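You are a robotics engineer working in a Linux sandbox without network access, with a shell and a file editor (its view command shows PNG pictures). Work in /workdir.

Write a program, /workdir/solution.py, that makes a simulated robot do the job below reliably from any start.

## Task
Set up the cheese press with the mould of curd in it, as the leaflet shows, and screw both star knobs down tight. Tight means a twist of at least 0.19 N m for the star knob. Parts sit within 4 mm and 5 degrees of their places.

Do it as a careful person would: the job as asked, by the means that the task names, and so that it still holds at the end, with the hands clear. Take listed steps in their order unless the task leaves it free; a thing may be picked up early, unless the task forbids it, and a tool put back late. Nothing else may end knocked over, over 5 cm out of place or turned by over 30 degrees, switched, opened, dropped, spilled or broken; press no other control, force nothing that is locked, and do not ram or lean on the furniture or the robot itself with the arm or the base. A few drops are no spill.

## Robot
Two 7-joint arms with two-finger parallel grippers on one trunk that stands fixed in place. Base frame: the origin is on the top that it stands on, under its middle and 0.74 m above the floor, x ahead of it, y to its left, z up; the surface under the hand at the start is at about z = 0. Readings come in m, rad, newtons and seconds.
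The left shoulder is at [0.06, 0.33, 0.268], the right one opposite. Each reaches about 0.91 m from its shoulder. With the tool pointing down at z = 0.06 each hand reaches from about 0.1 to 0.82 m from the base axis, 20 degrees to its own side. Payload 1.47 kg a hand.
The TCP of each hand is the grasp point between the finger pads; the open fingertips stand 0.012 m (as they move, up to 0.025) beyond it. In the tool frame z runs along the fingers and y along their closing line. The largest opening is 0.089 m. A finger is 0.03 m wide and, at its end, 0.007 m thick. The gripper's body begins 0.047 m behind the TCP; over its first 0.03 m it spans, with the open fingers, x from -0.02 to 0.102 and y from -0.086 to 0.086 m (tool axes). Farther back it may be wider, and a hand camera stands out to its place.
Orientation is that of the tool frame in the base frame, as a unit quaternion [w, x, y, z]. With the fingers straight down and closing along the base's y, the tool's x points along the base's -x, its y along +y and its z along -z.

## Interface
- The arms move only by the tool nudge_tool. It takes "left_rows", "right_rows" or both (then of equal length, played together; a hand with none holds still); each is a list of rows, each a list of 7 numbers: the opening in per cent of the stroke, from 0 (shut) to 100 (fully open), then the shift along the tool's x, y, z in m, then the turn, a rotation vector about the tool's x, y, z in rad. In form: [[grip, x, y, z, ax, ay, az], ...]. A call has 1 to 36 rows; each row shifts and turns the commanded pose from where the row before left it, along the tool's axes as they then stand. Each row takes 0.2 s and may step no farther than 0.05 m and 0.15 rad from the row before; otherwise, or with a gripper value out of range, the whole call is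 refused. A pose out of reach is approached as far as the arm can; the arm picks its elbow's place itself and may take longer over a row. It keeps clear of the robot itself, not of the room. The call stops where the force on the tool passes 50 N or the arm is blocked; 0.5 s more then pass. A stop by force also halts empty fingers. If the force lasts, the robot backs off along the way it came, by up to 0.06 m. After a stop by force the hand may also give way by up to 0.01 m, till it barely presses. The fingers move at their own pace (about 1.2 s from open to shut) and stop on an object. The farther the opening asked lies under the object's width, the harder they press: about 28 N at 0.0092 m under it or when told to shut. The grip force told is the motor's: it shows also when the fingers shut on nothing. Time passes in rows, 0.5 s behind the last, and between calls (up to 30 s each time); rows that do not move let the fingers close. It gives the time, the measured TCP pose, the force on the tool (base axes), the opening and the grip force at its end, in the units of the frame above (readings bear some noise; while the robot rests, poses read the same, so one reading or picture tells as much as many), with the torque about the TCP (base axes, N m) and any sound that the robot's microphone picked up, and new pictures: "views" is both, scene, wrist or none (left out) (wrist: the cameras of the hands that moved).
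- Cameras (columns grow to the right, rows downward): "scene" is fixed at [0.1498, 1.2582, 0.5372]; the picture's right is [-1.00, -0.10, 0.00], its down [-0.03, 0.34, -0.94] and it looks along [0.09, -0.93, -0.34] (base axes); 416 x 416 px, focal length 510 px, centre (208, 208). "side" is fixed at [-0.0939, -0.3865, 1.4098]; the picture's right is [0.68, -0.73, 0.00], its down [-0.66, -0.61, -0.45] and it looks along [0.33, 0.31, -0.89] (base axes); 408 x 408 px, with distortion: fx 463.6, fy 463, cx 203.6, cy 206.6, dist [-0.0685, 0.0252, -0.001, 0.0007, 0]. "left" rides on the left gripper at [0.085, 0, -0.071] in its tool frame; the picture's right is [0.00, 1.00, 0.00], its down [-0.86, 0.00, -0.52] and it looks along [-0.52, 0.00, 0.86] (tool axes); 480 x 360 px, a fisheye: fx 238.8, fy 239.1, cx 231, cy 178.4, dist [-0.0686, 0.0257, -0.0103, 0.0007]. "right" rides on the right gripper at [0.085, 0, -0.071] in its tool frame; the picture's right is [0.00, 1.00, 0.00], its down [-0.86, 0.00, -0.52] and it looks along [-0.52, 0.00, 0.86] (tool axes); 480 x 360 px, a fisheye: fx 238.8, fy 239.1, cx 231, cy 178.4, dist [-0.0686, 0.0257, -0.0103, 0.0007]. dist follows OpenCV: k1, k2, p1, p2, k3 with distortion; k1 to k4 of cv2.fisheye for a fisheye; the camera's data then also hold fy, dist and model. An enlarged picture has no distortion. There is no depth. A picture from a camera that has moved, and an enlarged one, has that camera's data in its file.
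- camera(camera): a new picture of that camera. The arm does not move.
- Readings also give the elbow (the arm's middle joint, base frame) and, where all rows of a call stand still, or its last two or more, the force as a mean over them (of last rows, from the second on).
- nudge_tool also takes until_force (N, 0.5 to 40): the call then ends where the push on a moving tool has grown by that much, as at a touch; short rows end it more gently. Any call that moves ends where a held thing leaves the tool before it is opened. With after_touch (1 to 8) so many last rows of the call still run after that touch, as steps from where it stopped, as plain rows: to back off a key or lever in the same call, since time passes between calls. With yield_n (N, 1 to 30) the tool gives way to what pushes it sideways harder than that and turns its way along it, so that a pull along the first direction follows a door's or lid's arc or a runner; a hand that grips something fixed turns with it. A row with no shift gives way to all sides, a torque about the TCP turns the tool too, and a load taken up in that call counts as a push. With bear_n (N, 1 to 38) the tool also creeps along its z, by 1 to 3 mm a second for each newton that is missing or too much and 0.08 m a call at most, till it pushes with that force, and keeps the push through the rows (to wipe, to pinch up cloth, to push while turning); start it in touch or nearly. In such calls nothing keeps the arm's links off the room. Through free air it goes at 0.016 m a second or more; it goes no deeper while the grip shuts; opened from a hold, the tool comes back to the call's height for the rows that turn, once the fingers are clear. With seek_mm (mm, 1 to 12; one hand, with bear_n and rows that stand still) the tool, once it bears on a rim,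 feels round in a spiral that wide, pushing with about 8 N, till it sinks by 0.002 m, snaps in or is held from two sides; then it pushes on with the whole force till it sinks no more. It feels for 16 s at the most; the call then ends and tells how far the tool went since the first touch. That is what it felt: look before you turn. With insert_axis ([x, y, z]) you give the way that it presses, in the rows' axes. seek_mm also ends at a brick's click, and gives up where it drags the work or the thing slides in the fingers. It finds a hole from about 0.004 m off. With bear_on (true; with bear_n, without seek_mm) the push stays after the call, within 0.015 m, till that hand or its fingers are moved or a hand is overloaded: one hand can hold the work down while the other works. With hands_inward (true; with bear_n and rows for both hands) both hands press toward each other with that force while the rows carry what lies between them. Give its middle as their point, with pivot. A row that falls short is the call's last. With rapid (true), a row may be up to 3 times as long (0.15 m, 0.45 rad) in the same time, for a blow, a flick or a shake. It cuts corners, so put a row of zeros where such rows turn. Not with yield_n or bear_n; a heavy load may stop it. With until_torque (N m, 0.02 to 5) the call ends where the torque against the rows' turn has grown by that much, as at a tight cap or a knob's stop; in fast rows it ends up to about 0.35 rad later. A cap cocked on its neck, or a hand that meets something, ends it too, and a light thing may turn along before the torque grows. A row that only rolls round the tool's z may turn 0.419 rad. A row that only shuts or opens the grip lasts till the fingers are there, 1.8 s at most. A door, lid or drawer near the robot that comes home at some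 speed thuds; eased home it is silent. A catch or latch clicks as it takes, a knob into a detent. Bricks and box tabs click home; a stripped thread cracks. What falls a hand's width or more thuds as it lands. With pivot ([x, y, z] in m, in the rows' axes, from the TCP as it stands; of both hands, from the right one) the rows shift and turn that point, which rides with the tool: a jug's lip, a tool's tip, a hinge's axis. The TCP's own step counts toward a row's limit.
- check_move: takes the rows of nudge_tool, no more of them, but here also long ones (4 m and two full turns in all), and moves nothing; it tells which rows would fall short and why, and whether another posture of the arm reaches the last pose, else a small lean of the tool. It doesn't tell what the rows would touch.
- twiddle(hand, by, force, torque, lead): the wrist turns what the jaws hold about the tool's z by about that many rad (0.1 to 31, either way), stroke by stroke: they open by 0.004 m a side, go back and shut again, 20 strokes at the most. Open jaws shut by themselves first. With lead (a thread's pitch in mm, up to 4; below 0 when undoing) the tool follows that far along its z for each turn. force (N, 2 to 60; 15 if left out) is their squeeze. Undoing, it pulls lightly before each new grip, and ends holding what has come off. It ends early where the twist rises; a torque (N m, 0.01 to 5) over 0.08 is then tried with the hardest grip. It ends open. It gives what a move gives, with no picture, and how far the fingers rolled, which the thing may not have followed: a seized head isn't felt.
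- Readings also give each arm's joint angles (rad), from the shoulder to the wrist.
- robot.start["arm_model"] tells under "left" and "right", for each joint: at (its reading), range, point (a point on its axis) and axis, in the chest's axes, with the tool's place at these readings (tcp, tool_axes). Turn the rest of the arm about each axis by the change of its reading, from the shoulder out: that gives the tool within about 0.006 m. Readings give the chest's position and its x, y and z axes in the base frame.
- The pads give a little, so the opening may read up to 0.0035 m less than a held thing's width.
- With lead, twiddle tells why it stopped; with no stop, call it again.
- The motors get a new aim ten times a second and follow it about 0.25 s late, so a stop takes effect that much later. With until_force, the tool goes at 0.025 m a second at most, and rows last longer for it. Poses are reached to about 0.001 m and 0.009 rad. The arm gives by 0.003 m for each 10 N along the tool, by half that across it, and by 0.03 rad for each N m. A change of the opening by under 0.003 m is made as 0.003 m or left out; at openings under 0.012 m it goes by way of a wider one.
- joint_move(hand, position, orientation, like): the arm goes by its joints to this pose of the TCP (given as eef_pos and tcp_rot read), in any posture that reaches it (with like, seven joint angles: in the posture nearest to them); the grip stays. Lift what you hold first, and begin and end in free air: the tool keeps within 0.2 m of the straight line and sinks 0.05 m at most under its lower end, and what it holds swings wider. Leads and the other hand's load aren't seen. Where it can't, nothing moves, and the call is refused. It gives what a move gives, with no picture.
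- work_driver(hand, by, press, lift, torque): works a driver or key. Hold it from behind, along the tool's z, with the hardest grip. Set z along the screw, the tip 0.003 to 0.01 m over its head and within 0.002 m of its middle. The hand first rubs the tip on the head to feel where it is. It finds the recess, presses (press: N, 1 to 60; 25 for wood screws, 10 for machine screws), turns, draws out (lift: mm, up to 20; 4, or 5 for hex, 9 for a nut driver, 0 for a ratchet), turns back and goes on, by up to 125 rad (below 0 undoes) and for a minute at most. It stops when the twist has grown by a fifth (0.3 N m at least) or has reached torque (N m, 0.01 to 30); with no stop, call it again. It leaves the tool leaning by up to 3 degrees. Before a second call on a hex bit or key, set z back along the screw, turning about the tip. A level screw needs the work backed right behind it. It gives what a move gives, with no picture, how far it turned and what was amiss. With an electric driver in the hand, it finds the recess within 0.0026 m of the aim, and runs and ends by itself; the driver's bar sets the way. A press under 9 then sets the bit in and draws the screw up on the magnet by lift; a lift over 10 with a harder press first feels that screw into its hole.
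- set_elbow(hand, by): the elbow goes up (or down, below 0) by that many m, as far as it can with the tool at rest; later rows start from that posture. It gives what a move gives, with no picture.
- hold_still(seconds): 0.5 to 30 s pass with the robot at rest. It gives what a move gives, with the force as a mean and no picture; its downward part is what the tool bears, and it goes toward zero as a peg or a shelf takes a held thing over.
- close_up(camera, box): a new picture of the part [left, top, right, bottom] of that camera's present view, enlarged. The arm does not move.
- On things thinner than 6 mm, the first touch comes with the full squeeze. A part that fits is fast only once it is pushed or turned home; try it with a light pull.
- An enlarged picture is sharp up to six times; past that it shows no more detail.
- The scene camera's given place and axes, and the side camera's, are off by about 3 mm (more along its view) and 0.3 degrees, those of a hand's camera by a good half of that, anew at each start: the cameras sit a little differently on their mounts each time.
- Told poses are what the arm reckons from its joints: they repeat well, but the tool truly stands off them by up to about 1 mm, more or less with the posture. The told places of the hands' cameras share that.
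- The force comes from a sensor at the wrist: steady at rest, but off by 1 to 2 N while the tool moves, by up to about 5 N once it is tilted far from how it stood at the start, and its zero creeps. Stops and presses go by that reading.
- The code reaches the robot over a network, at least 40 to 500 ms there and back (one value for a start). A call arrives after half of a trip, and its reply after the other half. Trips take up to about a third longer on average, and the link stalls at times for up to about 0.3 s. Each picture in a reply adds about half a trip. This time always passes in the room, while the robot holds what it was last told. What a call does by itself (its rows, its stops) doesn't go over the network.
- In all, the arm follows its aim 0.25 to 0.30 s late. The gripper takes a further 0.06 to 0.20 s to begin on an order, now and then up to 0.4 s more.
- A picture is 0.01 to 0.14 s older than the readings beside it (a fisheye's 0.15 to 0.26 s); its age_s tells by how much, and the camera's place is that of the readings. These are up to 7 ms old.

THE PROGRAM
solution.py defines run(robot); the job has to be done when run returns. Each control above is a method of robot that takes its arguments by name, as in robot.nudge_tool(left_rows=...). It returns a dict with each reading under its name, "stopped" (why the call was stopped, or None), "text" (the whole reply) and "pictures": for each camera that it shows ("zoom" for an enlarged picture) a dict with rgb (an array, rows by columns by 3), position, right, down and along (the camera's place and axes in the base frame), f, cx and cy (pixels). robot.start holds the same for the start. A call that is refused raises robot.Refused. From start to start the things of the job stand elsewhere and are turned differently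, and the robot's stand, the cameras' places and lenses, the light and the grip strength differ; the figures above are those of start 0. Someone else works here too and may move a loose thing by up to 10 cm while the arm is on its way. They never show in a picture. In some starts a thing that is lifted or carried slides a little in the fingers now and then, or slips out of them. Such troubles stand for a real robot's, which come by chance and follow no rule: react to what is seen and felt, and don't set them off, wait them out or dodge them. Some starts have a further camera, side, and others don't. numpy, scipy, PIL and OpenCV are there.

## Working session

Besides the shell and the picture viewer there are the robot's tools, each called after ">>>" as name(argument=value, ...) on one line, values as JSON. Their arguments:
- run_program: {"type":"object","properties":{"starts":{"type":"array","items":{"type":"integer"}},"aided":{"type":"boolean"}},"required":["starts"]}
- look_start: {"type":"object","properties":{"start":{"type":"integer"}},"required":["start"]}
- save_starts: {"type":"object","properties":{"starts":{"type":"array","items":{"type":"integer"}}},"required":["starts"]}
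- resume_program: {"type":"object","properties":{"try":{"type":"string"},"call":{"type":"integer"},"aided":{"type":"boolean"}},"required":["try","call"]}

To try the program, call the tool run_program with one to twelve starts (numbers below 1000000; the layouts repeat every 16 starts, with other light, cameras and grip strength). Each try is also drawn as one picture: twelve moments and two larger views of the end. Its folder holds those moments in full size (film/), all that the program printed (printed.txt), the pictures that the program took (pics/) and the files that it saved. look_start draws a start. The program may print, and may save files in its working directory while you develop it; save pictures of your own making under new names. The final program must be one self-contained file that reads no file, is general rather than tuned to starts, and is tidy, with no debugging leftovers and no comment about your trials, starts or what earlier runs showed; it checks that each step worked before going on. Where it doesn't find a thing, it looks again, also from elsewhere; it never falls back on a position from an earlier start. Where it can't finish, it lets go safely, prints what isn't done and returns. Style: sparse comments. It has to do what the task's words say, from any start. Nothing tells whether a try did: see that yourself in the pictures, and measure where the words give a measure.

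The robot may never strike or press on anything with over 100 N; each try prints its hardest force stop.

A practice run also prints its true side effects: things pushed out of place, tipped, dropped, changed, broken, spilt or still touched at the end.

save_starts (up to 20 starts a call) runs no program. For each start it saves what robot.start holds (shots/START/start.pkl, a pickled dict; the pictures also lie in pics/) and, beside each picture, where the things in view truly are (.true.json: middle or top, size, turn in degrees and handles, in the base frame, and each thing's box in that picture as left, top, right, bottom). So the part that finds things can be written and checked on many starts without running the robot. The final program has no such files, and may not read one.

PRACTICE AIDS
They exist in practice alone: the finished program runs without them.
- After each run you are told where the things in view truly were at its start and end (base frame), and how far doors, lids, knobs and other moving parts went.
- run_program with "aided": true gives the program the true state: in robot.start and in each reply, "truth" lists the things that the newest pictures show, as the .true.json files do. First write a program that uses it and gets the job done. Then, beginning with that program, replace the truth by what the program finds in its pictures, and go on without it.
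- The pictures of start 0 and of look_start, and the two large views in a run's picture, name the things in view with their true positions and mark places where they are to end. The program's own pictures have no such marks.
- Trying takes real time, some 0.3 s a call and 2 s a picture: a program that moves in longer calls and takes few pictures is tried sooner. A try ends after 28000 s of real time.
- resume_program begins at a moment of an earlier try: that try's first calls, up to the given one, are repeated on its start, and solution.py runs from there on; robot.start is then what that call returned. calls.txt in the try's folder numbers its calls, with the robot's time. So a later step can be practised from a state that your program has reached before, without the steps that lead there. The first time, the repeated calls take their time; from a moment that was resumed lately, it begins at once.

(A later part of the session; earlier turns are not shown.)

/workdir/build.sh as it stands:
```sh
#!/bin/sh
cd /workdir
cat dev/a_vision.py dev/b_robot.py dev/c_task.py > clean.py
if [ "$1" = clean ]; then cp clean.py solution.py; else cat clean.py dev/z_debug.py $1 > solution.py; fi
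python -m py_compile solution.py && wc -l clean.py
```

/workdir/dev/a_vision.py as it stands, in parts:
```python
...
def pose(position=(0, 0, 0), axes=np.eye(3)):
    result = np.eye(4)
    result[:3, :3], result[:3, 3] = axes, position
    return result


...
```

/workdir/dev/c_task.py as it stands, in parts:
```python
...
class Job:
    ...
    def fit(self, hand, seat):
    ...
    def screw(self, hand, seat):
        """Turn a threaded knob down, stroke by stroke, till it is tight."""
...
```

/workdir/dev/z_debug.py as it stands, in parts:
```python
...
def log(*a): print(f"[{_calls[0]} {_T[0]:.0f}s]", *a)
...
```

```bash
cd /workdir && cat dev/z_debug.py; cat mkres.py; cat dev/w4.py; cat st.py
```

```text
# ================= DEV ONLY
import pickle, time, traceback, functools
np.set_printoptions(precision=4, suppress=True, linewidth=200)
_n = [0]; _T = [0.0]; _calls = [0]; _quiet = [0]
def log(*a): print(f"[{_calls[0]} {_T[0]:.0f}s]", *a)
def _p(f): return np.r_[f[:3, 3] * 1000, np.degrees(part_yaw(f)), np.degrees(tilt(f))].round(2)
_match = match
def match(view, kind, guess, spans, tool=None):
    f, s = _match(view, kind, guess, spans, tool)
    if view.picture.get("model") != "fisheye" and not (tool is not None and spans[0] > 0.002 and s < 0.5):
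        _n[0] += 1
        img = np.ascontiguousarray(view.picture["rgb"]).copy()
        o = kind.outline(carry(np.linalg.inv(f), view.eye))
        for u in view.pixels(carry(f, o[:, :3])):
            if np.abs(u).max() < 2000: cv2.circle(img, (int(u[0] * 16), int(u[1] * 16)), 12, (0, 255, 0), -1, cv2.LINE_AA, 4)
        cv2.putText(img, f"{_n[0]} c{_calls[0]} {kind.name} {s:.2f}", (4, 20), 0, 0.6, (255, 255, 0), 2)
        cv2.imwrite(f"ov_{_n[0]:03d}.jpg", img[..., ::-1])
        _M.append(dict(n=_n[0], call=_calls[0], kind=kind.name, guess=guess, spans=spans, tool=tool, told=view.told, frame=view.frame, found=f, share=s))
        log("match", _n[0], kind.name, f"{s:.2f}", _p(f), "d", ((f - guess)[:3, 3] * 1000 @ (np.eye(3) if tool is None else tool[:3, :3])).round(2))
    return f, s
_M = []
class _Spy:
    def __init__(s, r): s._r = r; s.start = r.start; s.Refused = r.Refused
    def __getattr__(s, k):
        def f(**a):
            _calls[0] += 1
            try: r = getattr(s._r, k)(**a)
            except s.Refused as e: log("REFUSED", k, str(e)[:150]); raise
            _T[0] = r.get("t", _T[0])
            if r.get("stopped"): "by as much as was asked" in r["stopped"] or log("STOP", k, r["stopped"])
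            if k == "check_move" and "every row" not in r["text"]: log("check:", r["text"][:260])
            if k in ("twiddle",) or "sound" in r.get("text", "") or "heard" in r.get("text", ""): log("TEXT", r["text"][:700].replace("\n", " | "))
            return r
        return f
def _trace(cls, name, after):
    g = getattr(cls, name)
    @functools.wraps(g)
    def f(self, *a, **k):
        r = g(self, *a, **k); after(self, r, *a, **k); return r
    setattr(cls, name, f)
def _err(h): return f"err {((h.tcp - h.aim)[:3, 3] * 1000).round(1)} rot {(rotvec(h.tcp[:3, :3] @ h.aim[:3, :3].T) * 1000).round(0)} F {np.array(h.read('wrist_force'))} w {h.read('grip_width')} gf {h.read('grasp_force')}"
_trace(Hand, "play", lambda h, r, *a, **k: r == SHORT and log("SHORT", h.name, _p(h.tcp), "for", _p(a[0][-1]), h.read("joint angles")))
_trace(Hand, "settle", lambda h, r, g: log("settle", _err(h)))
_trace(Hand, "feel", lambda h, r, *a: log("feel", r, "foot", _p(h.tcp @ h.held) if h.load else _p(h.tcp), _err(h)))
_trace(Hand, "fingers", lambda h, r, o: log("fingers", round(o, 4), _err(h)))
_g = Hand.lift_elbow
def _le(h):
    a, c = np.array(h.read("joint angles")), _calls[0]; _g(h)
    if c != _calls[0]: log("elbow", a, np.array(h.read("joint angles")), _err(h))
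Hand.lift_elbow = _le
_trace(Hand, "unwind", lambda h, r, g: log("unwind", h.name, np.array(h.read("joint angles"))))
_trace(Job, "scan", lambda j, r, h, *a: log("scan", h.name, _p(h.tcp), "missing", [k.name for k in j.missing()]))
_trace(Job, "calibrate", lambda j, r, h: log("mount", h.name, h.mount[:3, 3] * 1000, rotvec(h.mount[:3, :3]) * 1000))
_trace(Job, "take", lambda j, r, h, p, w: log("TOOK", h.name, p.kind.name, "lean", round(np.degrees(np.arctan2(h.held[0, 2], -h.held[2, 2]))), "held", h.held[:3, 3] * 1000, "q", np.array(h.read("joint angles"))))
_trace(Job, "inspect", lambda j, r, h: log("held", r, h.held[:3, 3] * 1000, "axis", h.held[:3, 2], _err(h)))
_trace(Job, "fit", lambda j, r, h, s: log("=== FITTED", s.kind.name, _p(s.part.pose), "rel base", (np.linalg.inv(j.base.pose) @ s.part.pose)[:3, 3] * 1000))
_trace(Job, "tighten", lambda j, r, h, z: log("TIGHT", r, h.read("torque"), z))
_trace(Job, "hunt", lambda j, r, s: log("HUNTED", s.kind.name, _p(j.room.parts[-1].pose), "axis", j.room.parts[-1].pose[:3, 2], "seated", s.done))
_trace(Job, "relocate", lambda j, r: log("### RELOCATED", _p(j.base.pose), [h.base is None for h in j.hands]))
_trace(Job, "centre", lambda j, r, p: log("CENTRED", _p(p.pose)))
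_trace(Job, "shove", lambda j, r, p: log("SHOVED", p.kind.name, _p(p.pose), j.last_seen))
_trace(Job, "set_down", lambda j, r, h, t: log("SET DOWN", _p(h.tcp), np.array(h.read("joint angles"))))
_trace(Hand, "route", lambda h, r, g: log("route", h.name, h.load and h.load.name, "to", _p(g), r and (len(r), [int(p[2, 3] * 1000) for p in r[::max(1, len(r) // 8)]])) if h.load or not r else None)
def _draw(view, kind, f, text, colour=(0, 255, 0)):
    img = np.ascontiguousarray(view.picture["rgb"]).copy()
    for g in f:
        e, s = kind.contours(carry(np.linalg.inv(g), view.eye[None]), 1)
        for u in view.pixels(carry(g, e[0][s[0], :3])):
            if np.abs(u).max() < 2000: cv2.circle(img, (int(u[0] * 16), int(u[1] * 16)), 10, colour, -1, cv2.LINE_AA, 4)
    cv2.putText(img, text, (4, 20), 0, 0.55, (255, 255, 0), 2)
    return img[..., ::-1]
_breed = breed
_B = []
def breed(views, kind, *a, **k):
    t = time.time(); f, m = _breed(views, kind, *a, **k); _n[0] += 1
    sh = [round(float(agreement(v, kind, f[:1], 0, 1)[1][0]), 2) for v in views]
    cv2.imwrite(f"ov_{_n[0]:03d}.jpg", np.hstack([cv2.resize(_draw(v, kind, f[:1], f"{_n[0]} c{_calls[0]} {m[0]:.2f} {sh}"), None, fx=360 / v.rgb.shape[0], fy=360 / v.rgb.shape[0]) for v in views]))
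    log("breed", _n[0], kind.name, len(views), m[:4].round(2), sh, _p(f[0]), "axis", f[0][:3, 2].round(2), f"{time.time() - t:.1f}s")
    _B.append(dict(n=_n[0], kind=kind.name, views=[(v.picture, v.told, v.frame) for v in views], found=f[0]))
    return f, m
_STATE = None
def _state(j):
    P = j.room.parts
    return dict(call=_calls[0], bare=np.packbits(j.room.bare), parts=[(p.kind.name, p.pose, p.placed) for p in P], seats=[P.index(s.part) if s.part in P else None for s in j.seats], last_seen=j.last_seen,
              posts=[P.index(p) for p in [j.base, *j.posts]], hands=[dict(mount=h.mount, camera=h.camera, base=h.base, aim=h.aim, opening=h.opening, held=h.held, load=h.load and h.load.name) for h in j.hands])
def _save(j): j.base and pickle.dump(_state(j), open(f"state_{_calls[0]}.pkl", "wb"))
def _restore(j, st):
    K = {k.name: k for k in [*STOCK, POST]}; _calls[0] = st["call"] + 3
    j.room.bare = np.unpackbits(st["bare"])[:j.room.bare.size].reshape(j.room.bare.shape) > 0
    P = j.room.parts = [Part(K[n], p, pl) for n, p, pl in st["parts"]]
    for s, i in zip(j.seats, st["seats"]): s.part = None if i is None else P[i]; s.done = i is not None
    j.base, *j.posts = [P[i] for i in st["posts"]]; j.last_seen = st["last_seen"]
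    for h, d in zip(j.hands, st["hands"]): h.__dict__.update(d); h.overview = h.view(h.lens); h.load = d["load"] and K[d["load"]]
    j.room.note(j.hands[0].view(j.hands[0].lens)); j.survey = j.look_round = lambda: None
for _name in ("complete", "survey", "fetch", "recover", "hunt"): _trace(Job, _name, lambda j, r, *a: _save(j))
_init = Trouble.__init__
def _ti(self, *a): log("TROUBLE", *a); _init(self, *a)
Trouble.__init__ = _ti
def run(robot):
    spy = _Spy(robot)
    if any(n not in robot.start.get("pictures", {}) or "arm_model" not in robot.start for n in SIDE):
        spy.start = dict(robot.hold_still(seconds=0.5)); spy.start["pictures"] = {n: robot.camera(camera=n)["pictures"][n] for n in SIDE}
    job = Job(spy)
    if _STATE: _restore(job, _STATE)
    import sys, io
    out, sys.stdout = sys.stdout, open("log.txt", "w", buffering=1)
    try: job.run()
    except Exception: traceback.print_exc(file=sys.stdout)
    log("end"); sys.stdout = out
    for l in open("log.txt"):
        if l.startswith("Mishap") or "### " in l or "Error" in l or "HUNTED" in l or l.startswith(("Not done", "The ")): print(l.strip()[:130])
    pickle.dump(_M, open("matches.pkl", "wb")); pickle.dump(_B, open("breeds.pkl", "wb"))
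    r = job.room
    if r.to_wall is not None:
        img = np.dstack([(r.to_leaflet < 0) * 255, r.bare * 160, (r.to_wall < 0) * 255]).astype(np.uint8)
        cv2.imwrite("room.png", img.transpose(1, 0, 2)[::-1, ::-1])
import sys,base64,zlib,subprocess
run,call=sys.argv[1:3]
b=base64.b64encode(zlib.compress(open(f'/workdir/runs/{run}/state_{call}.pkl','rb').read())).decode()
open('/workdir/dev/_res.py','w').write(f"import base64, zlib\n_STATE = pickle.loads(zlib.decompress(base64.b64decode('{b}')))\n"+''.join(open(f).read() for f in sys.argv[3:]))
subprocess.run(['/workdir/build.sh','dev/_res.py'])
_c = Job.complete
def _complete(self, seat):
    if seat.done: return
    self.relocate(); _c(self, seat); raise SystemError("done")
Job.complete = _complete
import sys,glob,re
for f in sorted(glob.glob(f'/workdir/runs/{sys.argv[1]}*/log.txt')):
    L=open(f).read()
    print(f.split('/')[-2], 'took',L.count('TOOK'),'down',L.count('SET DOWN'),'tight',re.findall(r'TIGHT (\w+) \[.*?, .*?, (.*?)\] (\S+)',L),'misses',len(re.findall(r'feel True foot',L)),'stops',re.findall(r'STOP \w+ stopped in row \d+ \(\w+ hand\): (.{0,40})',L.replace('the torque grew','').replace('STOP nudge_tool stopped in row','STOP x stopped in row')) and [s for s in re.findall(r'STOP .*?\): (.{0,40})',L) if 'torque' not in s and 'left the tool' not in s])
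```

```bash
cd /workdir && grep -n "TROUBLE\|HUNTED\|FITTED" runs/053_start148/log.txt | head -20; python mkres.py 053_start148 243 dev/w4.py
```

```text
51:[91 125s] === FITTED whey dish [368.37 -99.84  30.   -30.52   0.  ] rel base [ 0.  0. 30.]
78:[136 198s] === FITTED curd mould [ 368.41 -100.13   34.    120.03    0.  ] rel base [ 0.  0. 34.]
97:[155 232s] === FITTED follower disc [ 368.41 -100.13   84.    -45.29    0.  ] rel base [ 0.  0. 84.]
116:[174 274s] === FITTED pusher block [ 368.41 -100.13   98.     59.78    0.  ] rel base [ 0.  0. 98.]
161:[212 342s] === FITTED press bar [ 367.76 -101.6   150.     89.9     0.  ] rel base [ -1.4715   0.6524 150.    ]
170:[229 374s] TROUBLE the left hand stopped: stopped in row 13 (left hand): the held thing left the tool; the commanded pose is now the measured one
178:[243 392s] HUNTED press spring [331.07 162.58  10.97  22.19  89.98] axis [0.9259 0.3777 0.0003] seated False
225:[259 432s] TROUBLE there is no room to set the press spring down
232:[270 445s] HUNTED press spring [ 332.96  163.73   10.96 -158.13   89.99] axis [ 0.928   0.3726 -0.0001] seated False
278:[282 472s] TROUBLE there is no room to set the press spring down
285:[293 484s] HUNTED press spring [ 338.96  166.78   11.   -159.66   89.94] axis [ 0.9376  0.3477 -0.0011] seated False
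331:[304 511s] TROUBLE there is no room to set the press spring down
338:[315 523s] HUNTED press spring [ 336.34  165.99   11.   -160.42   89.96] axis [ 0.9422  0.3351 -0.0007] seated False
359:[343 576s] HUNTED press spring [327.03  99.22  10.97  19.62  90.  ] axis [-0.942  -0.3357 -0.0001] seated False
405:[357 612s] TROUBLE there is no room to set the press spring down
412:[368 627s] HUNTED press spring [286.02  85.61  10.97  19.63  89.92] axis [0.9419 0.3359 0.0015] seated False
458:[379 655s] TROUBLE there is no room to set the press spring down
465:[390 668s] HUNTED press spring [ 292.26   87.63   10.94 -161.28   89.96] axis [ 0.9471  0.321  -0.0007] seated False
511:[400 692s] TROUBLE there is no room to set the press spring down
517:[410 704s] HUNTED press spring [294.11  88.12  10.87  17.98  89.89] axis [0.9512 0.3087 0.0018] seated False
1780 clean.py
```

>>> resume_program(try="053_start148", call=243)

```text
start 148: the program ran to its end; ended at 527 s after 80 calls; force stops 0; side effects: none; picture: runs/056_start148/film.png
truly, at the start (base frame, m): press base middle [0.368, -0.1, 0.111], turned -90.0 degrees; whey dish middle [0.419, 0.187, 0.012], turned -109.0 degrees; curd mould middle [0.399, -0.529, 0.037], turned 42.0 degrees; follower disc middle [0.151, 0.038, 0.019], turned 37.0 degrees; pusher block middle [0.26, -0.483, 0.032], turned -5.0 degrees; press bar middle [0.158, -0.141, 0.009], turned 39.0 degrees; press spring middle [0.344, 0.324, 0.018], turned -1.0 degrees; thrust washer middle [0.201, -0.35, 0.005], turned 135.0 degrees; press spring middle [0.187, 0.174, 0.018], turned 72.0 degrees; thrust washer middle [0.538, -0.275, 0.005], turned 88.0 degrees; star knob middle [0.312, -0.348, 0.014], turned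 -80.0 degrees; star knob middle [0.379, -0.338, 0.014], turned -144.0 degrees; leaflet middle [0.628, 0.222, 0.133], turned -85.0 degrees
truly, at the end (base frame, m): press base middle [0.368, -0.1, 0.111], turned -90.0 degrees; whey dish middle [0.369, -0.101, 0.042], turned -152.0 degrees; curd mould middle [0.37, -0.1, 0.071], turned 159.0 degrees; follower disc middle [0.369, -0.1, 0.103], turned -8.0 degrees; pusher block middle [0.368, -0.101, 0.129], turned 59.0 degrees; press bar middle [0.368, -0.101, 0.159], turned 89.0 degrees; press spring middle [0.368, -0.188, 0.186], turned -111.0 degrees; thrust washer middle [0.201, -0.35, 0.005], turned 135.0 degrees; press spring middle [0.187, 0.174, 0.018], turned 72.0 degrees; thrust washer middle [0.538, -0.275, 0.005], turned 88.0 degrees; star knob middle [0.312, -0.348, 0.014], turned -80.0 degrees; star knob middle [0.379, -0.338, 0.014], turned -144.0 degrees
[260 408s] ### RELOCATED [ 368.41 -100.13    0.     89.76    0.  ] [False, False]
self.relocate(); _c(self, seat); raise SystemError("done")
SystemError: done
```

```bash
cd /workdir && grep -n "TROUBLE\|HUNTED\|FITTED" runs/053_start155/log.txt | head -20; ls runs/053_start155/state_*.pkl | tr '\n' ' '; awk '/^\[48[0-9] /,/^\[52[0-9] /' runs/053_start155/log.txt | cut -c1-220 | head -50; echo; awk '/^\[2[2-5][0-9] /' runs/053_start150/log.txt | cut -c1-220 | head -60; ls runs/053_start150/state_*.pkl | tr '\n' ' '
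```

```text
49:[89 121s] === FITTED whey dish [357.78  59.92  30.   -87.63   0.  ] rel base [ 0.  0. 30.]
76:[133 194s] === FITTED curd mould [359.05  59.33  34.    77.85   0.  ] rel base [ 0.  0. 34.]
96:[159 249s] === FITTED follower disc [357.78  59.92  84.   -72.22   0.  ] rel base [ 0.6534  1.2355 84.    ]
134:[204 331s] === FITTED pusher block [359.05  59.33  98.   -12.22   0.  ] rel base [ 0.  0. 98.]
174:[274 455s] === FITTED press bar [358.17  61.27 150.   -86.59   0.  ] rel base [  1.9797   0.7787 150.    ]
182:[285 475s] TROUBLE the left hand stopped: stopped in row 8 (left hand): the held thing left the tool; the commanded pose is now the measured one
189:[296 489s] HUNTED press spring [230.29 134.91   0.    50.8    0.  ] axis [0. 0. 1.] seated False
219:[320 545s] === FITTED press spring [361.13 -26.67 168.   -72.36   0.  ] rel base [-85.997    2.1112 168.    ]
258:[362 617s] === FITTED press spring [353.7  148.06 168.   -42.38   0.  ] rel base [ 88.8812   1.01   168.    ]
279:[385 657s] === FITTED thrust washer [363.21 -28.5  204.     2.7    0.  ] rel base [-87.9252   0.1271 204.    ]
301:[412 709s] === FITTED thrust washer [353.66 147.71 204.   122.91   0.  ] rel base [ 88.5322   1.0662 204.    ]
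322:[434 750s] === FITTED star knob [363.53 -28.45 221.2  -98.17   0.  ] rel base [-87.8944  -0.1918 221.1991]
351:[495 876s] TROUBLE the left hand stopped: it fell short
356:[500 881s] TROUBLE the left hand stopped: stopped in row 8 (left hand): the held thing left the tool; the commanded pose is now the measured one
361:[504 885s] TROUBLE the left hand stopped: stopped in row 6 (left hand): the force on the tool passed its limit at 79 N (the readings are from after the stop); the commanded pose is now the measured one
365:[508 888s] TROUBLE the left hand stopped: stopped in row 4 (left hand): the force on the tool passed its limit at 72 N (the readings are from after the stop); the commanded pose is now the measured one
369:[512 891s] TROUBLE the left hand stopped: stopped in row 4 (left hand): the force on the tool passed its limit at 61 N (the readings are from after the stop); the commanded pose is now the measured one
373:[516 894s] TROUBLE the left hand stopped: stopped in row 4 (left hand): the force on the tool passed its limit at 76 N (the readings are from after the stop); the commanded pose is now the measured one
377:[520 898s] TROUBLE the left hand stopped: stopped in row 4 (left hand): the force on the tool passed its limit at 85 N (the readings are from after the stop); the commanded pose is now the measured one
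381:[524 900s] TROUBLE the left hand stopped: stopped in row 4 (left hand): the force on the tool passed its limit at 80 N (the readings are from after the stop); the commanded pose is now the measured one
runs/053_start155/state_122.pkl runs/053_start155/state_133.pkl runs/053_start155/state_148.pkl runs/053_start155/state_159.pkl runs/053_start155/state_193.pkl runs/053_start155/state_204.pkl runs/053_start155/state_221.pkl runs/053_start155/state_274.pkl runs/053_start155/state_283.pkl runs/053_start155/state_289.pkl runs/053_start155/state_296.pkl runs/053_start155/state_304.pkl runs/053_start155/state_320.pkl runs/053_start155/state_348.pkl runs/053_start155/state_362.pkl runs/053_start155/state_372.pkl runs/053_start155/state_385.pkl runs/053_start155/state_399.pkl runs/053_start155/state_412.pkl runs/053_start155/state_423.pkl runs/053_start155/state_46.pkl runs/053_start155/state_474.pkl runs/053_start155/state_488.pkl runs/053_start155/state_77.pkl runs/053_start155/state_89.pkl [480 852s] match 154 star knob 0.86 [494.95 -88.7    0.    22.72   0.  ] d [-2.56  0.46  0.  ]
[485 859s] settle err [-0.   0.1 -0.1] rot [-1.  2.  1.] F [0.2 0.  0.2] w 0.0557 gf 0.1
[486 861s] feel False foot [494.7  -88.6   32.4  -37.2    0.16] err [-0.2  0.1  0.3] rot [-1.  3.  1.] F [0.1 0.3 0.6] w 0.0557 gf 0.0
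[487 863s] fingers 0.026 err [-0.   0.3  0.4] rot [-1.  3.  1.] F [0.2 0.3 0.7] w 0.0371 gf 22.8
[488 865s] TOOK left star knob lean 0 held [ 0.2614 -0.     32.5001] q [ 0.215  0.801  0.698  1.611 -0.599  0.955  0.469]
[489 865s] route left star knob to [321.16 198.14 282.5  -57.2    0.  ] (25, [63, 77, 100, 150, 188, 213, 263, 270, 282])
[491 871s] match 155 post 0.88 [353.78 147.61  -0.    92.8    0.  ] d [ 0.12 -0.1   0.  ]
[492 871s] match 156 star knob 0.76 [320.08 197.79 251.13   2.8    0.36] d [-0.39 -0.08 -0.53]
[492 871s] match 157 star knob 0.77 [320.18 197.65 251.28   2.8    0.29] d [-0.22 -0.09 -0.68]
[492 871s] match 158 star knob 0.22 [320.79 198.37 249.04   2.8    0.34] d [-0.51 -0.99 -3.43]
[492 871s] match 159 star knob 0.08 [320.26 197.32 238.59   2.8    0.28] d [0.11 0.03 2.01]
[492 871s] match 160 star knob 0.06 [320.   197.49 237.57   2.8    0.35] d [-0.19  0.15 -1.97]
[492 871s] match 161 star knob 0.10 [320.69 197.22 227.04   2.8    0.26] d [ 0.43 -0.27  3.56]
[492 871s] match 162 star knob 0.16 [320.56 197.56 225.7    2.8    0.28] d [ 0.06 -0.35 -0.1 ]
[492 871s] held True [-0.1319 -0.0767 31.9695] axis [ 0.0006  0.0025 -1.    ] err [-0.7 -0.4  0.4] rot [ 4. -2.  1.] F [ 0.2 -0.1 -0.2] w 0.0371 gf 23.3
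[494 875s] SHORT left [353.7  147.7  263.5  -57.23   0.51] for [353.85 147.51 256.97 -57.2    0.15] [-0.284, -0.609, 0.686, 2.356, 0.384, 1.293, -0.801]
[495 876s] SHORT left [354.   147.6  263.2  -57.49   0.32] for [353.85 147.51 256.97 -57.2    0.15] [-0.288, -0.595, 0.686, 2.346, 0.38, 1.302, -0.803]
[495 876s] TROUBLE the left hand stopped: it fell short
Mishap: the left hand stopped: it fell short
[497 878s] SHORT left [354.   147.6  263.1  -57.49   0.32] for [354.   147.6  272.01 -57.49   0.32] [-0.286, -0.593, 0.686, 2.346, 0.379, 1.302, -0.801]
[498 878s] route left star knob to [360.07 269.9   72.   -36.98   0.03] (15, [269, 269, 268, 260, 252, 236, 219, 203, 183, 163, 143, 123, 103, 83, 71])
[500 881s] STOP nudge_tool stopped in row 8 (left hand): the held thing left the tool; the commanded pose is now the measured one
[500 881s] TROUBLE the left hand stopped: stopped in row 8 (left hand): the held thing left the tool; the commanded pose is now the measured one
Mishap: the left hand stopped: stopped in row 8 (left hand): the held thing left the tool; the commanded pose is now the measured one
[501 882s] SHORT left [361.8  215.1  237.4  -46.52   1.31] for [357.8  216.1  227.1  -46.68   1.88] [-0.354, -0.625, 0.592, 2.471, 0.374, 1.243, -0.796]
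[502 882s] route left star knob to [360.08 299.91  72.   -31.39   0.03] (11, [237, 218, 199, 180, 160, 140, 120, 98, 77, 76, 71])
[504 885s] STOP nudge_tool stopped in row 6 (left hand): the force on the tool passed its limit at 79 N (the readings are from after the stop); the commanded pose is now the measured one
[504 885s] TROUBLE the left hand stopped: stopped in row 6 (left hand): the force on the tool passed its limit at 79 N (the readings are from after the stop); the commanded pose is now the measured one
Mishap: the left hand stopped: stopped in row 6 (left hand): the force on the tool passed its limit at 79 N (the readings are from after the stop); the commanded pose is now the measured one
[506 886s] route left star knob to [330.07 299.9   72.   -31.6    0.03] (10, [202, 182, 162, 142, 122, 102, 82, 77, 76, 71])
[508 888s] STOP nudge_tool stopped in row 4 (left hand): the force on the tool passed its limit at 72 N (the readings are from after the stop); the commanded pose is now the measured one
[508 888s] TROUBLE the left hand stopped: stopped in row 4 (left hand): the force on the tool passed its limit at 72 N (the readings are from after the stop); the commanded pose is now the measured one
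Mishap: the left hand stopped: stopped in row 4 (left hand): the force on the tool passed its limit at 72 N (the readings are from after the stop); the commanded pose is now the measured one
[510 888s] route left star knob to [360.08 329.91  72.   -25.25   0.03] (11, [201, 181, 161, 141, 121, 101, 81, 77, 77, 76, 71])
[512 891s] STOP nudge_tool stopped in row 4 (left hand): the force on the tool passed its limit at 61 N (the readings are from after the stop); the commanded pose is now the measured one
[512 891s] TROUBLE the left hand stopped: stopped in row 4 (left hand): the force on the tool passed its limit at 61 N (the readings are from after the stop); the commanded pose is now the measured one
Mishap: the left hand stopped: stopped in row 4 (left hand): the force on the tool passed its limit at 61 N (the readings are from after the stop); the commanded pose is now the measured one
[514 892s] route left star knob to [360.08 329.91  72.   -26.     0.03] (11, [202, 182, 162, 142, 122, 102, 82, 77, 77, 76, 71])
[516 894s] STOP nudge_tool stopped in row 4 (left hand): the force on the tool passed its limit at 76 N (the readings are from after the stop); the commanded pose is now the measured one
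[516 894s] TROUBLE the left hand stopped: stopped in row 4 (left hand): the force on the tool passed its limit at 76 N (the readings are from after the stop); the commanded pose is now the measured one
Mishap: the left hand stopped: stopped in row 4 (left hand): the force on the tool passed its limit at 76 N (the readings are from after the stop); the commanded pose is now the measured one
[518 895s] route left star knob to [360.08 329.91  72.   -26.     0.03] (11, [202, 182, 162, 142, 122, 102, 82, 77, 77, 76, 71])
[520 898s] STOP nudge_tool stopped in row 4 (left hand): the force on the tool passed its limit at 85 N (the readings are from after the stop); the commanded pose is now the measured one

[220 367s] fingers 0.058 err [ 0.1  0.1 -0.8] rot [ 1. -1. -5.] F [-0.2 -0.2 -0.1] w 0.058 gf 0.1
[222 370s] match 78 pusher block 0.61 [ 380.8  -141.56   98.    104.02    0.  ] d [0.33 0.55 0.  ]
[222 370s] === FITTED pusher block [ 380.47 -142.11   98.    104.02    0.  ] rel base [ 0.0281 -0.3989 98.    ]
[225 374s] match 79 pusher block 0.79 [ 381.14 -141.92   98.    104.02    0.  ] d [0.67 0.19 0.  ]
[226 374s] match 80 post 0.97 [ 295.44 -163.18    0.     13.84    0.  ] d [ 0.54 -0.39  0.  ]
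[227 374s] match 81 post 1.00 [ 465.53 -120.99    0.     13.84    0.  ] d [-0.26 -0.32  0.  ]
[227 374s] CENTRED [ 380.47 -142.11   98.    104.02    0.  ]
[231 379s] match 82 press bar 1.00 [ 176.37 -115.57    0.     84.6     0.  ] d [ 1.38 -0.54  0.  ]
[233 383s] settle err [ 0.  -0.1 -0.1] rot [-2.  0.  2.] F [ 0.1 -0.2  0.1] w 0.054 gf 0.0
[234 385s] feel False foot [179.8  -82.1   27.9   84.41   0.16] err [0.3 0.6 0.6] rot [ 3. -0. -3.] F [ 0.  -0.2  0. ] w 0.054 gf 0.1
[235 387s] fingers 0.024 err [0.2 0.5 0.6] rot [ 3. -0. -3.] F [ 0.1 -0.2  0. ] w 0.0361 gf 20.1
[236 389s] TOOK right press bar lean 0 held [-33.6131  -0.      27.8052] q [ 0.873 -0.264  0.293  2.937  0.175  0.459 -0.473]
[237 389s] route right press bar to [ 249.81 -230.54  277.81   13.84    0.  ] (18, [59, 73, 108, 148, 186, 224, 264, 266, 277])
[239 394s] match 83 post 0.99 [ 295.   -163.55    0.     13.84    0.  ] d [ 0.1  -0.77  0.  ]
[240 394s] route right press bar to [ 420.69 -188.43  277.81   13.84    0.  ] (10, [277, 277, 277, 277, 277, 277, 277, 277, 277, 277])
[242 397s] match 84 post 0.94 [ 465.78 -121.07    0.     13.84    0.  ] d [-0.01 -0.4   0.  ]
[243 397s] match 85 press bar 0.72 [ 388.1  -195.86  249.39   14.09    0.22] d [ 0.16 -0.21  0.35]
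[243 397s] match 86 press bar 0.72 [ 388.04 -195.87  249.29   14.09    0.21] d [ 0.09 -0.21  0.45]
[243 397s] match 87 press bar 0.72 [ 387.89 -195.9   249.05   14.09    0.21] d [-0.05 -0.23 -4.31]
[243 397s] match 88 press bar 0.61 [ 389.11 -194.33  242.24   13.34    3.88] d [ 1.51 -1.46 -2.5 ]
[243 397s] match 89 press bar 0.41 [ 386.24 -196.59  239.4    14.22    5.76] d [-1.82  0.03 -4.66]
[243 397s] match 90 press bar 0.34 [ 387.72 -197.43  232.2    14.97    1.08] d [-0.59  1.22 -2.47]
[243 397s] match 91 press bar 0.20 [ 386.17 -196.31  227.44   14.03    3.43] d [-1.82 -0.24 -2.71]
[243 397s] held True [-33.4575  -0.2073  28.157 ] axis [ 0.0004 -0.0001 -1.    ] err [-0.1  0.2 -0.1] rot [ 4. -3.  3.] F [-0.1  0.  -0.8] w 0.0361 gf 19.0
[246 403s] settle err [ 0.1 -0.2  0.1] rot [-0.  1. -2.] F [-0.1 -0.5 -0.9] w 0.0361 gf 20.1
[247 406s] feel False foot [ 380.65 -142.48  214.31   14.26    0.14] err [0.3 0.  0.2] rot [-0.  2.  5.] F [ 0.   0.3 -0.8] w 0.0361 gf 20.1
[249 421s] SHORT right [ 416.3  -133.5   186.2    14.25    0.72] for [ 412.91 -134.52  177.17   13.84    0.03] [0.354, -0.169, 0.147, 2.351, 0.03, 0.946, 0.234]
[250 424s] feel False foot [ 381.66 -141.78  149.04   14.02    0.11] err [1.3 0.5 0. ] rot [2. 1. 1.] F [ 4.7  0.2 14.2] w 0.0356 gf 20.0
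[251 426s] fingers 0.044 err [ 1.3  0.5 -0.1] rot [2. 3. 1.] F [-0.1 -0.1  0.1] w 0.0437 gf 0.0
[252 429s] SHORT right [ 409.6  -135.8   237.8    13.44    0.77] for [ 412.89 -134.53  247.17   13.84    0.03] [0.351, -0.23, 0.147, 2.25, 0.035, 1.131, 0.244]
[254 430s] match 92 press bar 0.30 [ 376.76 -147.61  150.     14.91    0.  ] d [-3.63 -5.3   0.  ]
[254 430s] TROUBLE the press bar is not seen in its place
runs/053_start150/state_101.pkl runs/053_start150/state_114.pkl runs/053_start150/state_167.pkl runs/053_start150/state_177.pkl runs/053_start150/state_208.pkl runs/053_start150/state_222.pkl runs/053_start150/state_236.pkl runs/053_start150/state_257.pkl runs/053_start150/state_272.pkl runs/053_start150/state_283.pkl runs/053_start150/state_299.pkl runs/053_start150/state_314.pkl runs/053_start150/state_320.pkl runs/053_start150/state_328.pkl runs/053_start150/state_357.pkl runs/053_start150/state_362.pkl runs/053_start150/state_369.pkl runs/053_start150/state_381.pkl runs/053_start150/state_395.pkl runs/053_start150/state_466.pkl runs/053_start150/state_47.pkl runs/053_start150/state_480.pkl runs/053_start150/state_507.pkl runs/053_start150/state_518.pkl runs/053_start150/state_553.pkl runs/053_start150/state_559.pkl runs/053_start150/state_566.pkl runs/053_start150/state_575.pkl runs/053_start150/state_586.pkl runs/053_start150/state_615.pkl runs/053_start150/state_667.pkl runs/053_start150/state_692.pkl runs/053_start150/state_745.pkl runs/053_start150/state_78.pkl runs/053_start150/state_89.pkl 
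```

```bash
cd /workdir && cat > dev/w5.py <<'EOF'
_c = Job.complete
_first = [True]
_ap = Job.approach
def _approach(self, hand, seat):
    p = _ap(self, hand, seat)
    if _first[0] and FAKE:
        hand.held = pose((0, 0, -FAKE)) @ hand.held; log("FAKED")
    _first[0] = False
    return p
Job.approach = _approach
def _complete(self, seat):
    if seat.done: return
    hand = next((h for h in self.hands if h.load), None)
    if hand and _first[0]:
        self.fit(hand, seat)
        if not seat.done: self.screw(hand, seat)
    else:
        _c(self, seat)
    raise SystemError("done")
Job.complete = _complete
EOF
echo "FAKE = 0.011" > dev/_f.py; python mkres.py 053_start155 488 dev/_f.py dev/w5.py
```

```text
1780 clean.py
```

>>> resume_program(try="053_start155", call=488)

```text
start 155: the program ran to its end; ended at 993 s after 66 calls; force stops 0; side effects: none; picture: runs/057_start155/film.png
truly, at the start (base frame, m): press base middle [0.359, 0.06, 0.111], turned -87.0 degrees; whey dish middle [0.317, 0.288, 0.012], turned -22.0 degrees; curd mould middle [0.363, -0.192, 0.037], turned 178.0 degrees; follower disc middle [0.32, 0.443, 0.019], turned -106.0 degrees; pusher block middle [0.157, -0.184, 0.032], turned -34.0 degrees; press bar middle [0.131, 0.071, 0.009], turned -83.0 degrees; press spring middle [0.224, 0.161, 0.018], turned 123.0 degrees; thrust washer middle [0.234, 0.03, 0.005], turned 116.0 degrees; press spring middle [0.159, 0.286, 0.018], turned -13.0 degrees; thrust washer middle [0.227, -0.105, 0.005], turned -137.0 degrees; star knob middle [0.496, -0.088, 0.014], turned -157.0 degrees; star knob middle [0.371, -0.391, 0.014], turned 46.0 degrees; leaflet middle [0.6, 0.337, 0.133], turned -97.0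 degrees
truly, at the end (base frame, m): press base middle [0.359, 0.06, 0.111], turned -87.0 degrees; whey dish middle [0.359, 0.059, 0.042], turned -86.0 degrees; curd mould middle [0.359, 0.06, 0.071], turned -105.0 degrees; follower disc middle [0.36, 0.06, 0.103], turned -177.0 degrees; pusher block middle [0.359, 0.06, 0.129], turned -45.0 degrees; press bar middle [0.359, 0.061, 0.159], turned 93.0 degrees; press spring middle [0.363, -0.027, 0.186], turned 32.0 degrees; thrust washer middle [0.355, 0.148, 0.208], turned -121.0 degrees; press spring middle [0.354, 0.148, 0.186], turned -55.0 degrees; thrust washer middle [0.363, -0.027, 0.208], turned -134.0 degrees; star knob middle [0.354, 0.148, 0.228], turned 165.0 degrees; star knob middle [0.363, -0.028, 0.228], turned 167.0 degrees; leaflet middle [0.6, 0.337, 0.133], turned -97.0 degrees
raise SystemError("done")
SystemError: done
```

```bash
cd /workdir && grep -v "match" runs/057_start155/log.txt | cut -c1-200 | head -40; echo "FAKE = 0" > dev/_f.py; python mkres.py 053_start150 236 dev/_f.py dev/w5.py
```

```text
[492 0s] route left star knob to [321.16 198.14 282.5  -57.2    0.  ] (25, [63, 77, 100, 150, 188, 213, 263, 270, 282])
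[495 873s] held True [-0.1082 -0.071  31.9714] axis [ 0.0005  0.0025 -1.    ] err [-0.5 -0.3  0.7] rot [-3. -1. -2.] F [ 0.3  0.2 -0.1] w 0.0371 gf 22.3
[495 873s] FAKED
[497 878s] TROUBLE the left hand stopped: stopped in row 2 (left hand): the force on the tool changed by as much as was asked; the commanded pose now lies on the row's line, as far along as the tool g
[499 880s] held True [ 0.0817 -0.134  42.1321] axis [ 0.0007  0.0025 -1.    ] err [-0.1  0.  -0.2] rot [5. 1. 2.] F [ 0.2  0.  -0.1] w 0.0371 gf 22.8
[501 882s] settle err [-0.2 -0.1  0.1] rot [ 0. -0. -0.] F [0.2 0.1 0.1] w 0.0371 gf 22.5
[502 884s] feel True foot [353.56 147.5  221.77   2.68   0.15] err [-0.1 -0.1  0.2] rot [ 2. -2. -0.] F [0.5 0.1 0.5] w 0.0371 gf 23.0
[504 889s] feel True foot [ 353.06  147.65  221.6  -115.16    0.23] err [-0.4  0.2 -0. ] rot [-3.  3.  0.] F [ 0.   0.3 -0.1] w 0.0371 gf 23.0
[506 892s] fingers 0.046 err [ 0.   0.1 -0.1] rot [0. 0. 0.] F [0.2 0.1 0.4] w 0.0464 gf 0.0
[506 892s] === FITTED star knob [ 353.74  147.59  221.6  -115.16    0.  ] rel base [ 88.4115   0.9927 221.6006]
[510 899s] fingers 0.026 err [0.1 0.2 0.1] rot [ 2.  1. -0.] F [0.1 0.5 0.9] w 0.0371 gf 22.1
[515 911s] fingers 0.026 err [ 0.1  0.2 -0.5] rot [2. 1. 2.] F [ 1.9 -0.2  0.1] w 0.0371 gf 23.2
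[520 921s] fingers 0.026 err [ 0.1  0.2 -0.3] rot [2. 1. 2.] F [0.5 0.  0.4] w 0.0371 gf 22.9
[525 933s] fingers 0.026 err [-0.3 -0.1 -0.1] rot [2. 1. 1.] F [0.9 0.  0.8] w 0.0371 gf 22.5
[530 945s] fingers 0.026 err [-0.4  0.1 -0.2] rot [2. 1. 2.] F [-0.6  0.6  0.7] w 0.0371 gf 23.1
[535 959s] fingers 0.026 err [-0.2  0.1  0.5] rot [2. 4. 4.] F [-1.3  1.1  0.7] w 0.0371 gf 22.7
[540 971s] fingers 0.026 err [-0.2  0.2  0.3] rot [4. 5. 9.] F [-1.9  1.1  0.7] w 0.0371 gf 23.0
[545 983s] fingers 0.026 err [-0.3 -0.2 -0.1] rot [-3.  1.  5.] F [-0.4  0.7  0.7] w 0.0371 gf 22.4
[546 984s] STOP nudge_tool stopped in row 2 (left hand): the torque grew by the amount asked; the commanded pose is now the measured one
[552 989s] TIGHT True [-0.06, 0.07, 0.31] 0.0
[553 990s] fingers 0.056 err [-0.4 -0.1 -0.2] rot [-3.  3.  6.] F [0.5 0.2 0.5] w 0.056 gf 0.0
Traceback (most recent call last):
  File "solution.py", line 1889, in run
    try: job.run()
         ~~~~~~~^^
  File "solution.py", line 1769, in run
    self.persist(self.complete, seat)
    ~~~~~~~~~~~~^^^^^^^^^^^^^^^^^^^^^
  File "solution.py", line 1741, in persist
    return step(*arguments)
  File "solution.py", line 1920, in _complete
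    raise SystemError("done")
SystemError: done
[554 993s] end
1780 clean.py
```

>>> resume_program(try="053_start150", call=236)

```text
start 150: the program ran to its end; ended at 430 s after 19 calls; force stops 0; side effects: none; picture: runs/058_start150/film.png
truly, at the start (base frame, m): press base middle [0.38, -0.142, 0.111], turned -166.0 degrees; whey dish middle [0.338, 0.123, 0.012], turned -19.0 degrees; curd mould middle [0.343, -0.448, 0.037], turned -143.0 degrees; follower disc middle [0.118, 0.202, 0.019], turned 56.0 degrees; pusher block middle [0.217, -0.457, 0.032], turned -138.0 degrees; press bar middle [0.176, -0.115, 0.009], turned -95.0 degrees; press spring middle [0.22, 0.324, 0.018], turned 14.0 degrees; thrust washer middle [-0.011, -0.256, 0.005], turned -108.0 degrees; press spring middle [0.189, 0.078, 0.018], turned 5.0 degrees; thrust washer middle [0.244, -0.316, 0.005], turned 90.0 degrees; star knob middle [0.097, -0.209, 0.014], turned -115.0 degrees; star knob middle [0.102, -0.134, 0.014], turned -148.0 degrees; leaflet middle [0.551, 0.206, 0.133], turned -91.0 degrees
truly, at the end (base frame, m): press base middle [0.38, -0.142, 0.111], turned -166.0 degrees; whey dish middle [0.381, -0.142, 0.042], turned -48.0 degrees; curd mould middle [0.381, -0.141, 0.071], turned -98.0 degrees; follower disc middle [0.382, -0.142, 0.103], turned 55.0 degrees; pusher block middle [0.381, -0.142, 0.129], turned -39.0 degrees; press bar middle [0.381, -0.142, 0.159], turned -166.0 degrees; press spring middle [0.22, 0.324, 0.018], turned 14.0 degrees; thrust washer middle [-0.011, -0.256, 0.005], turned -108.0 degrees; press spring middle [0.189, 0.078, 0.018], turned 5.0 degrees; thrust washer middle [0.244, -0.316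, 0.005], turned 90.0 degrees; star knob middle [0.097, -0.209, 0.014], turned -115.0 degrees; star knob middle [0.102, -0.134, 0.014], turned -148.0 degrees; leaflet middle [0.551, 0.206, 0.133], turned -91.0 degrees
raise SystemError("done")
SystemError: done
```

```bash
cd /workdir && grep -v "match" runs/058_start150/log.txt | cut -c1-200 | head -24; ./build.sh
```

```text
[240 0s] route right press bar to [ 249.81 -230.54  277.81   13.84    0.  ] (18, [59, 73, 108, 148, 186, 224, 264, 266, 277])
[243 396s] route right press bar to [ 420.69 -188.43  277.81   13.84    0.  ] (10, [277, 277, 277, 277, 277, 277, 277, 277, 277, 277])
[246 399s] held True [-33.4582  -0.2074  28.1604] axis [ 0.0007 -0.0001 -1.    ] err [ 0.  -0.2 -0.1] rot [-2. -4.  1.] F [ 0.   0.  -0.9] w 0.0361 gf 20.0
[249 407s] settle err [0.1 0.1 0.2] rot [ 1.  1. -1.] F [ 0.1 -0.5 -1.1] w 0.0361 gf 20.0
[250 410s] feel False foot [ 381.02 -142.08  214.53   13.7     0.11] err [0.6 0.1 0.5] rot [ 2.  1. -2.] F [ 0.2 -0.4 -1.1] w 0.0361 gf 20.1
[252 425s] feel False foot [ 381.   -141.77  151.01   13.7     0.5 ] err [0.8 0.5 1.7] rot [-1.  9. -2.] F [-0.5 -0.6  3.7] w 0.0361 gf 19.5
[253 427s] fingers 0.044 err [0.7 0.4 1.5] rot [-1. 11. -2.] F [ 0.2 -0.1  0.2] w 0.0445 gf 0.1
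[255 430s] === FITTED press bar [ 380.49 -142.27  150.     13.83    0.  ] rel base [  0.0145  -0.5603 150.    ]
Traceback (most recent call last):
  File "solution.py", line 1889, in run
    try: job.run()
         ~~~~~~~^^
  File "solution.py", line 1769, in run
    self.persist(self.complete, seat)
    ~~~~~~~~~~~~^^^^^^^^^^^^^^^^^^^^^
  File "solution.py", line 1741, in persist
    return step(*arguments)
  File "solution.py", line 1920, in _complete
    raise SystemError("done")
SystemError: done
[255 430s] end
1780 clean.py
```

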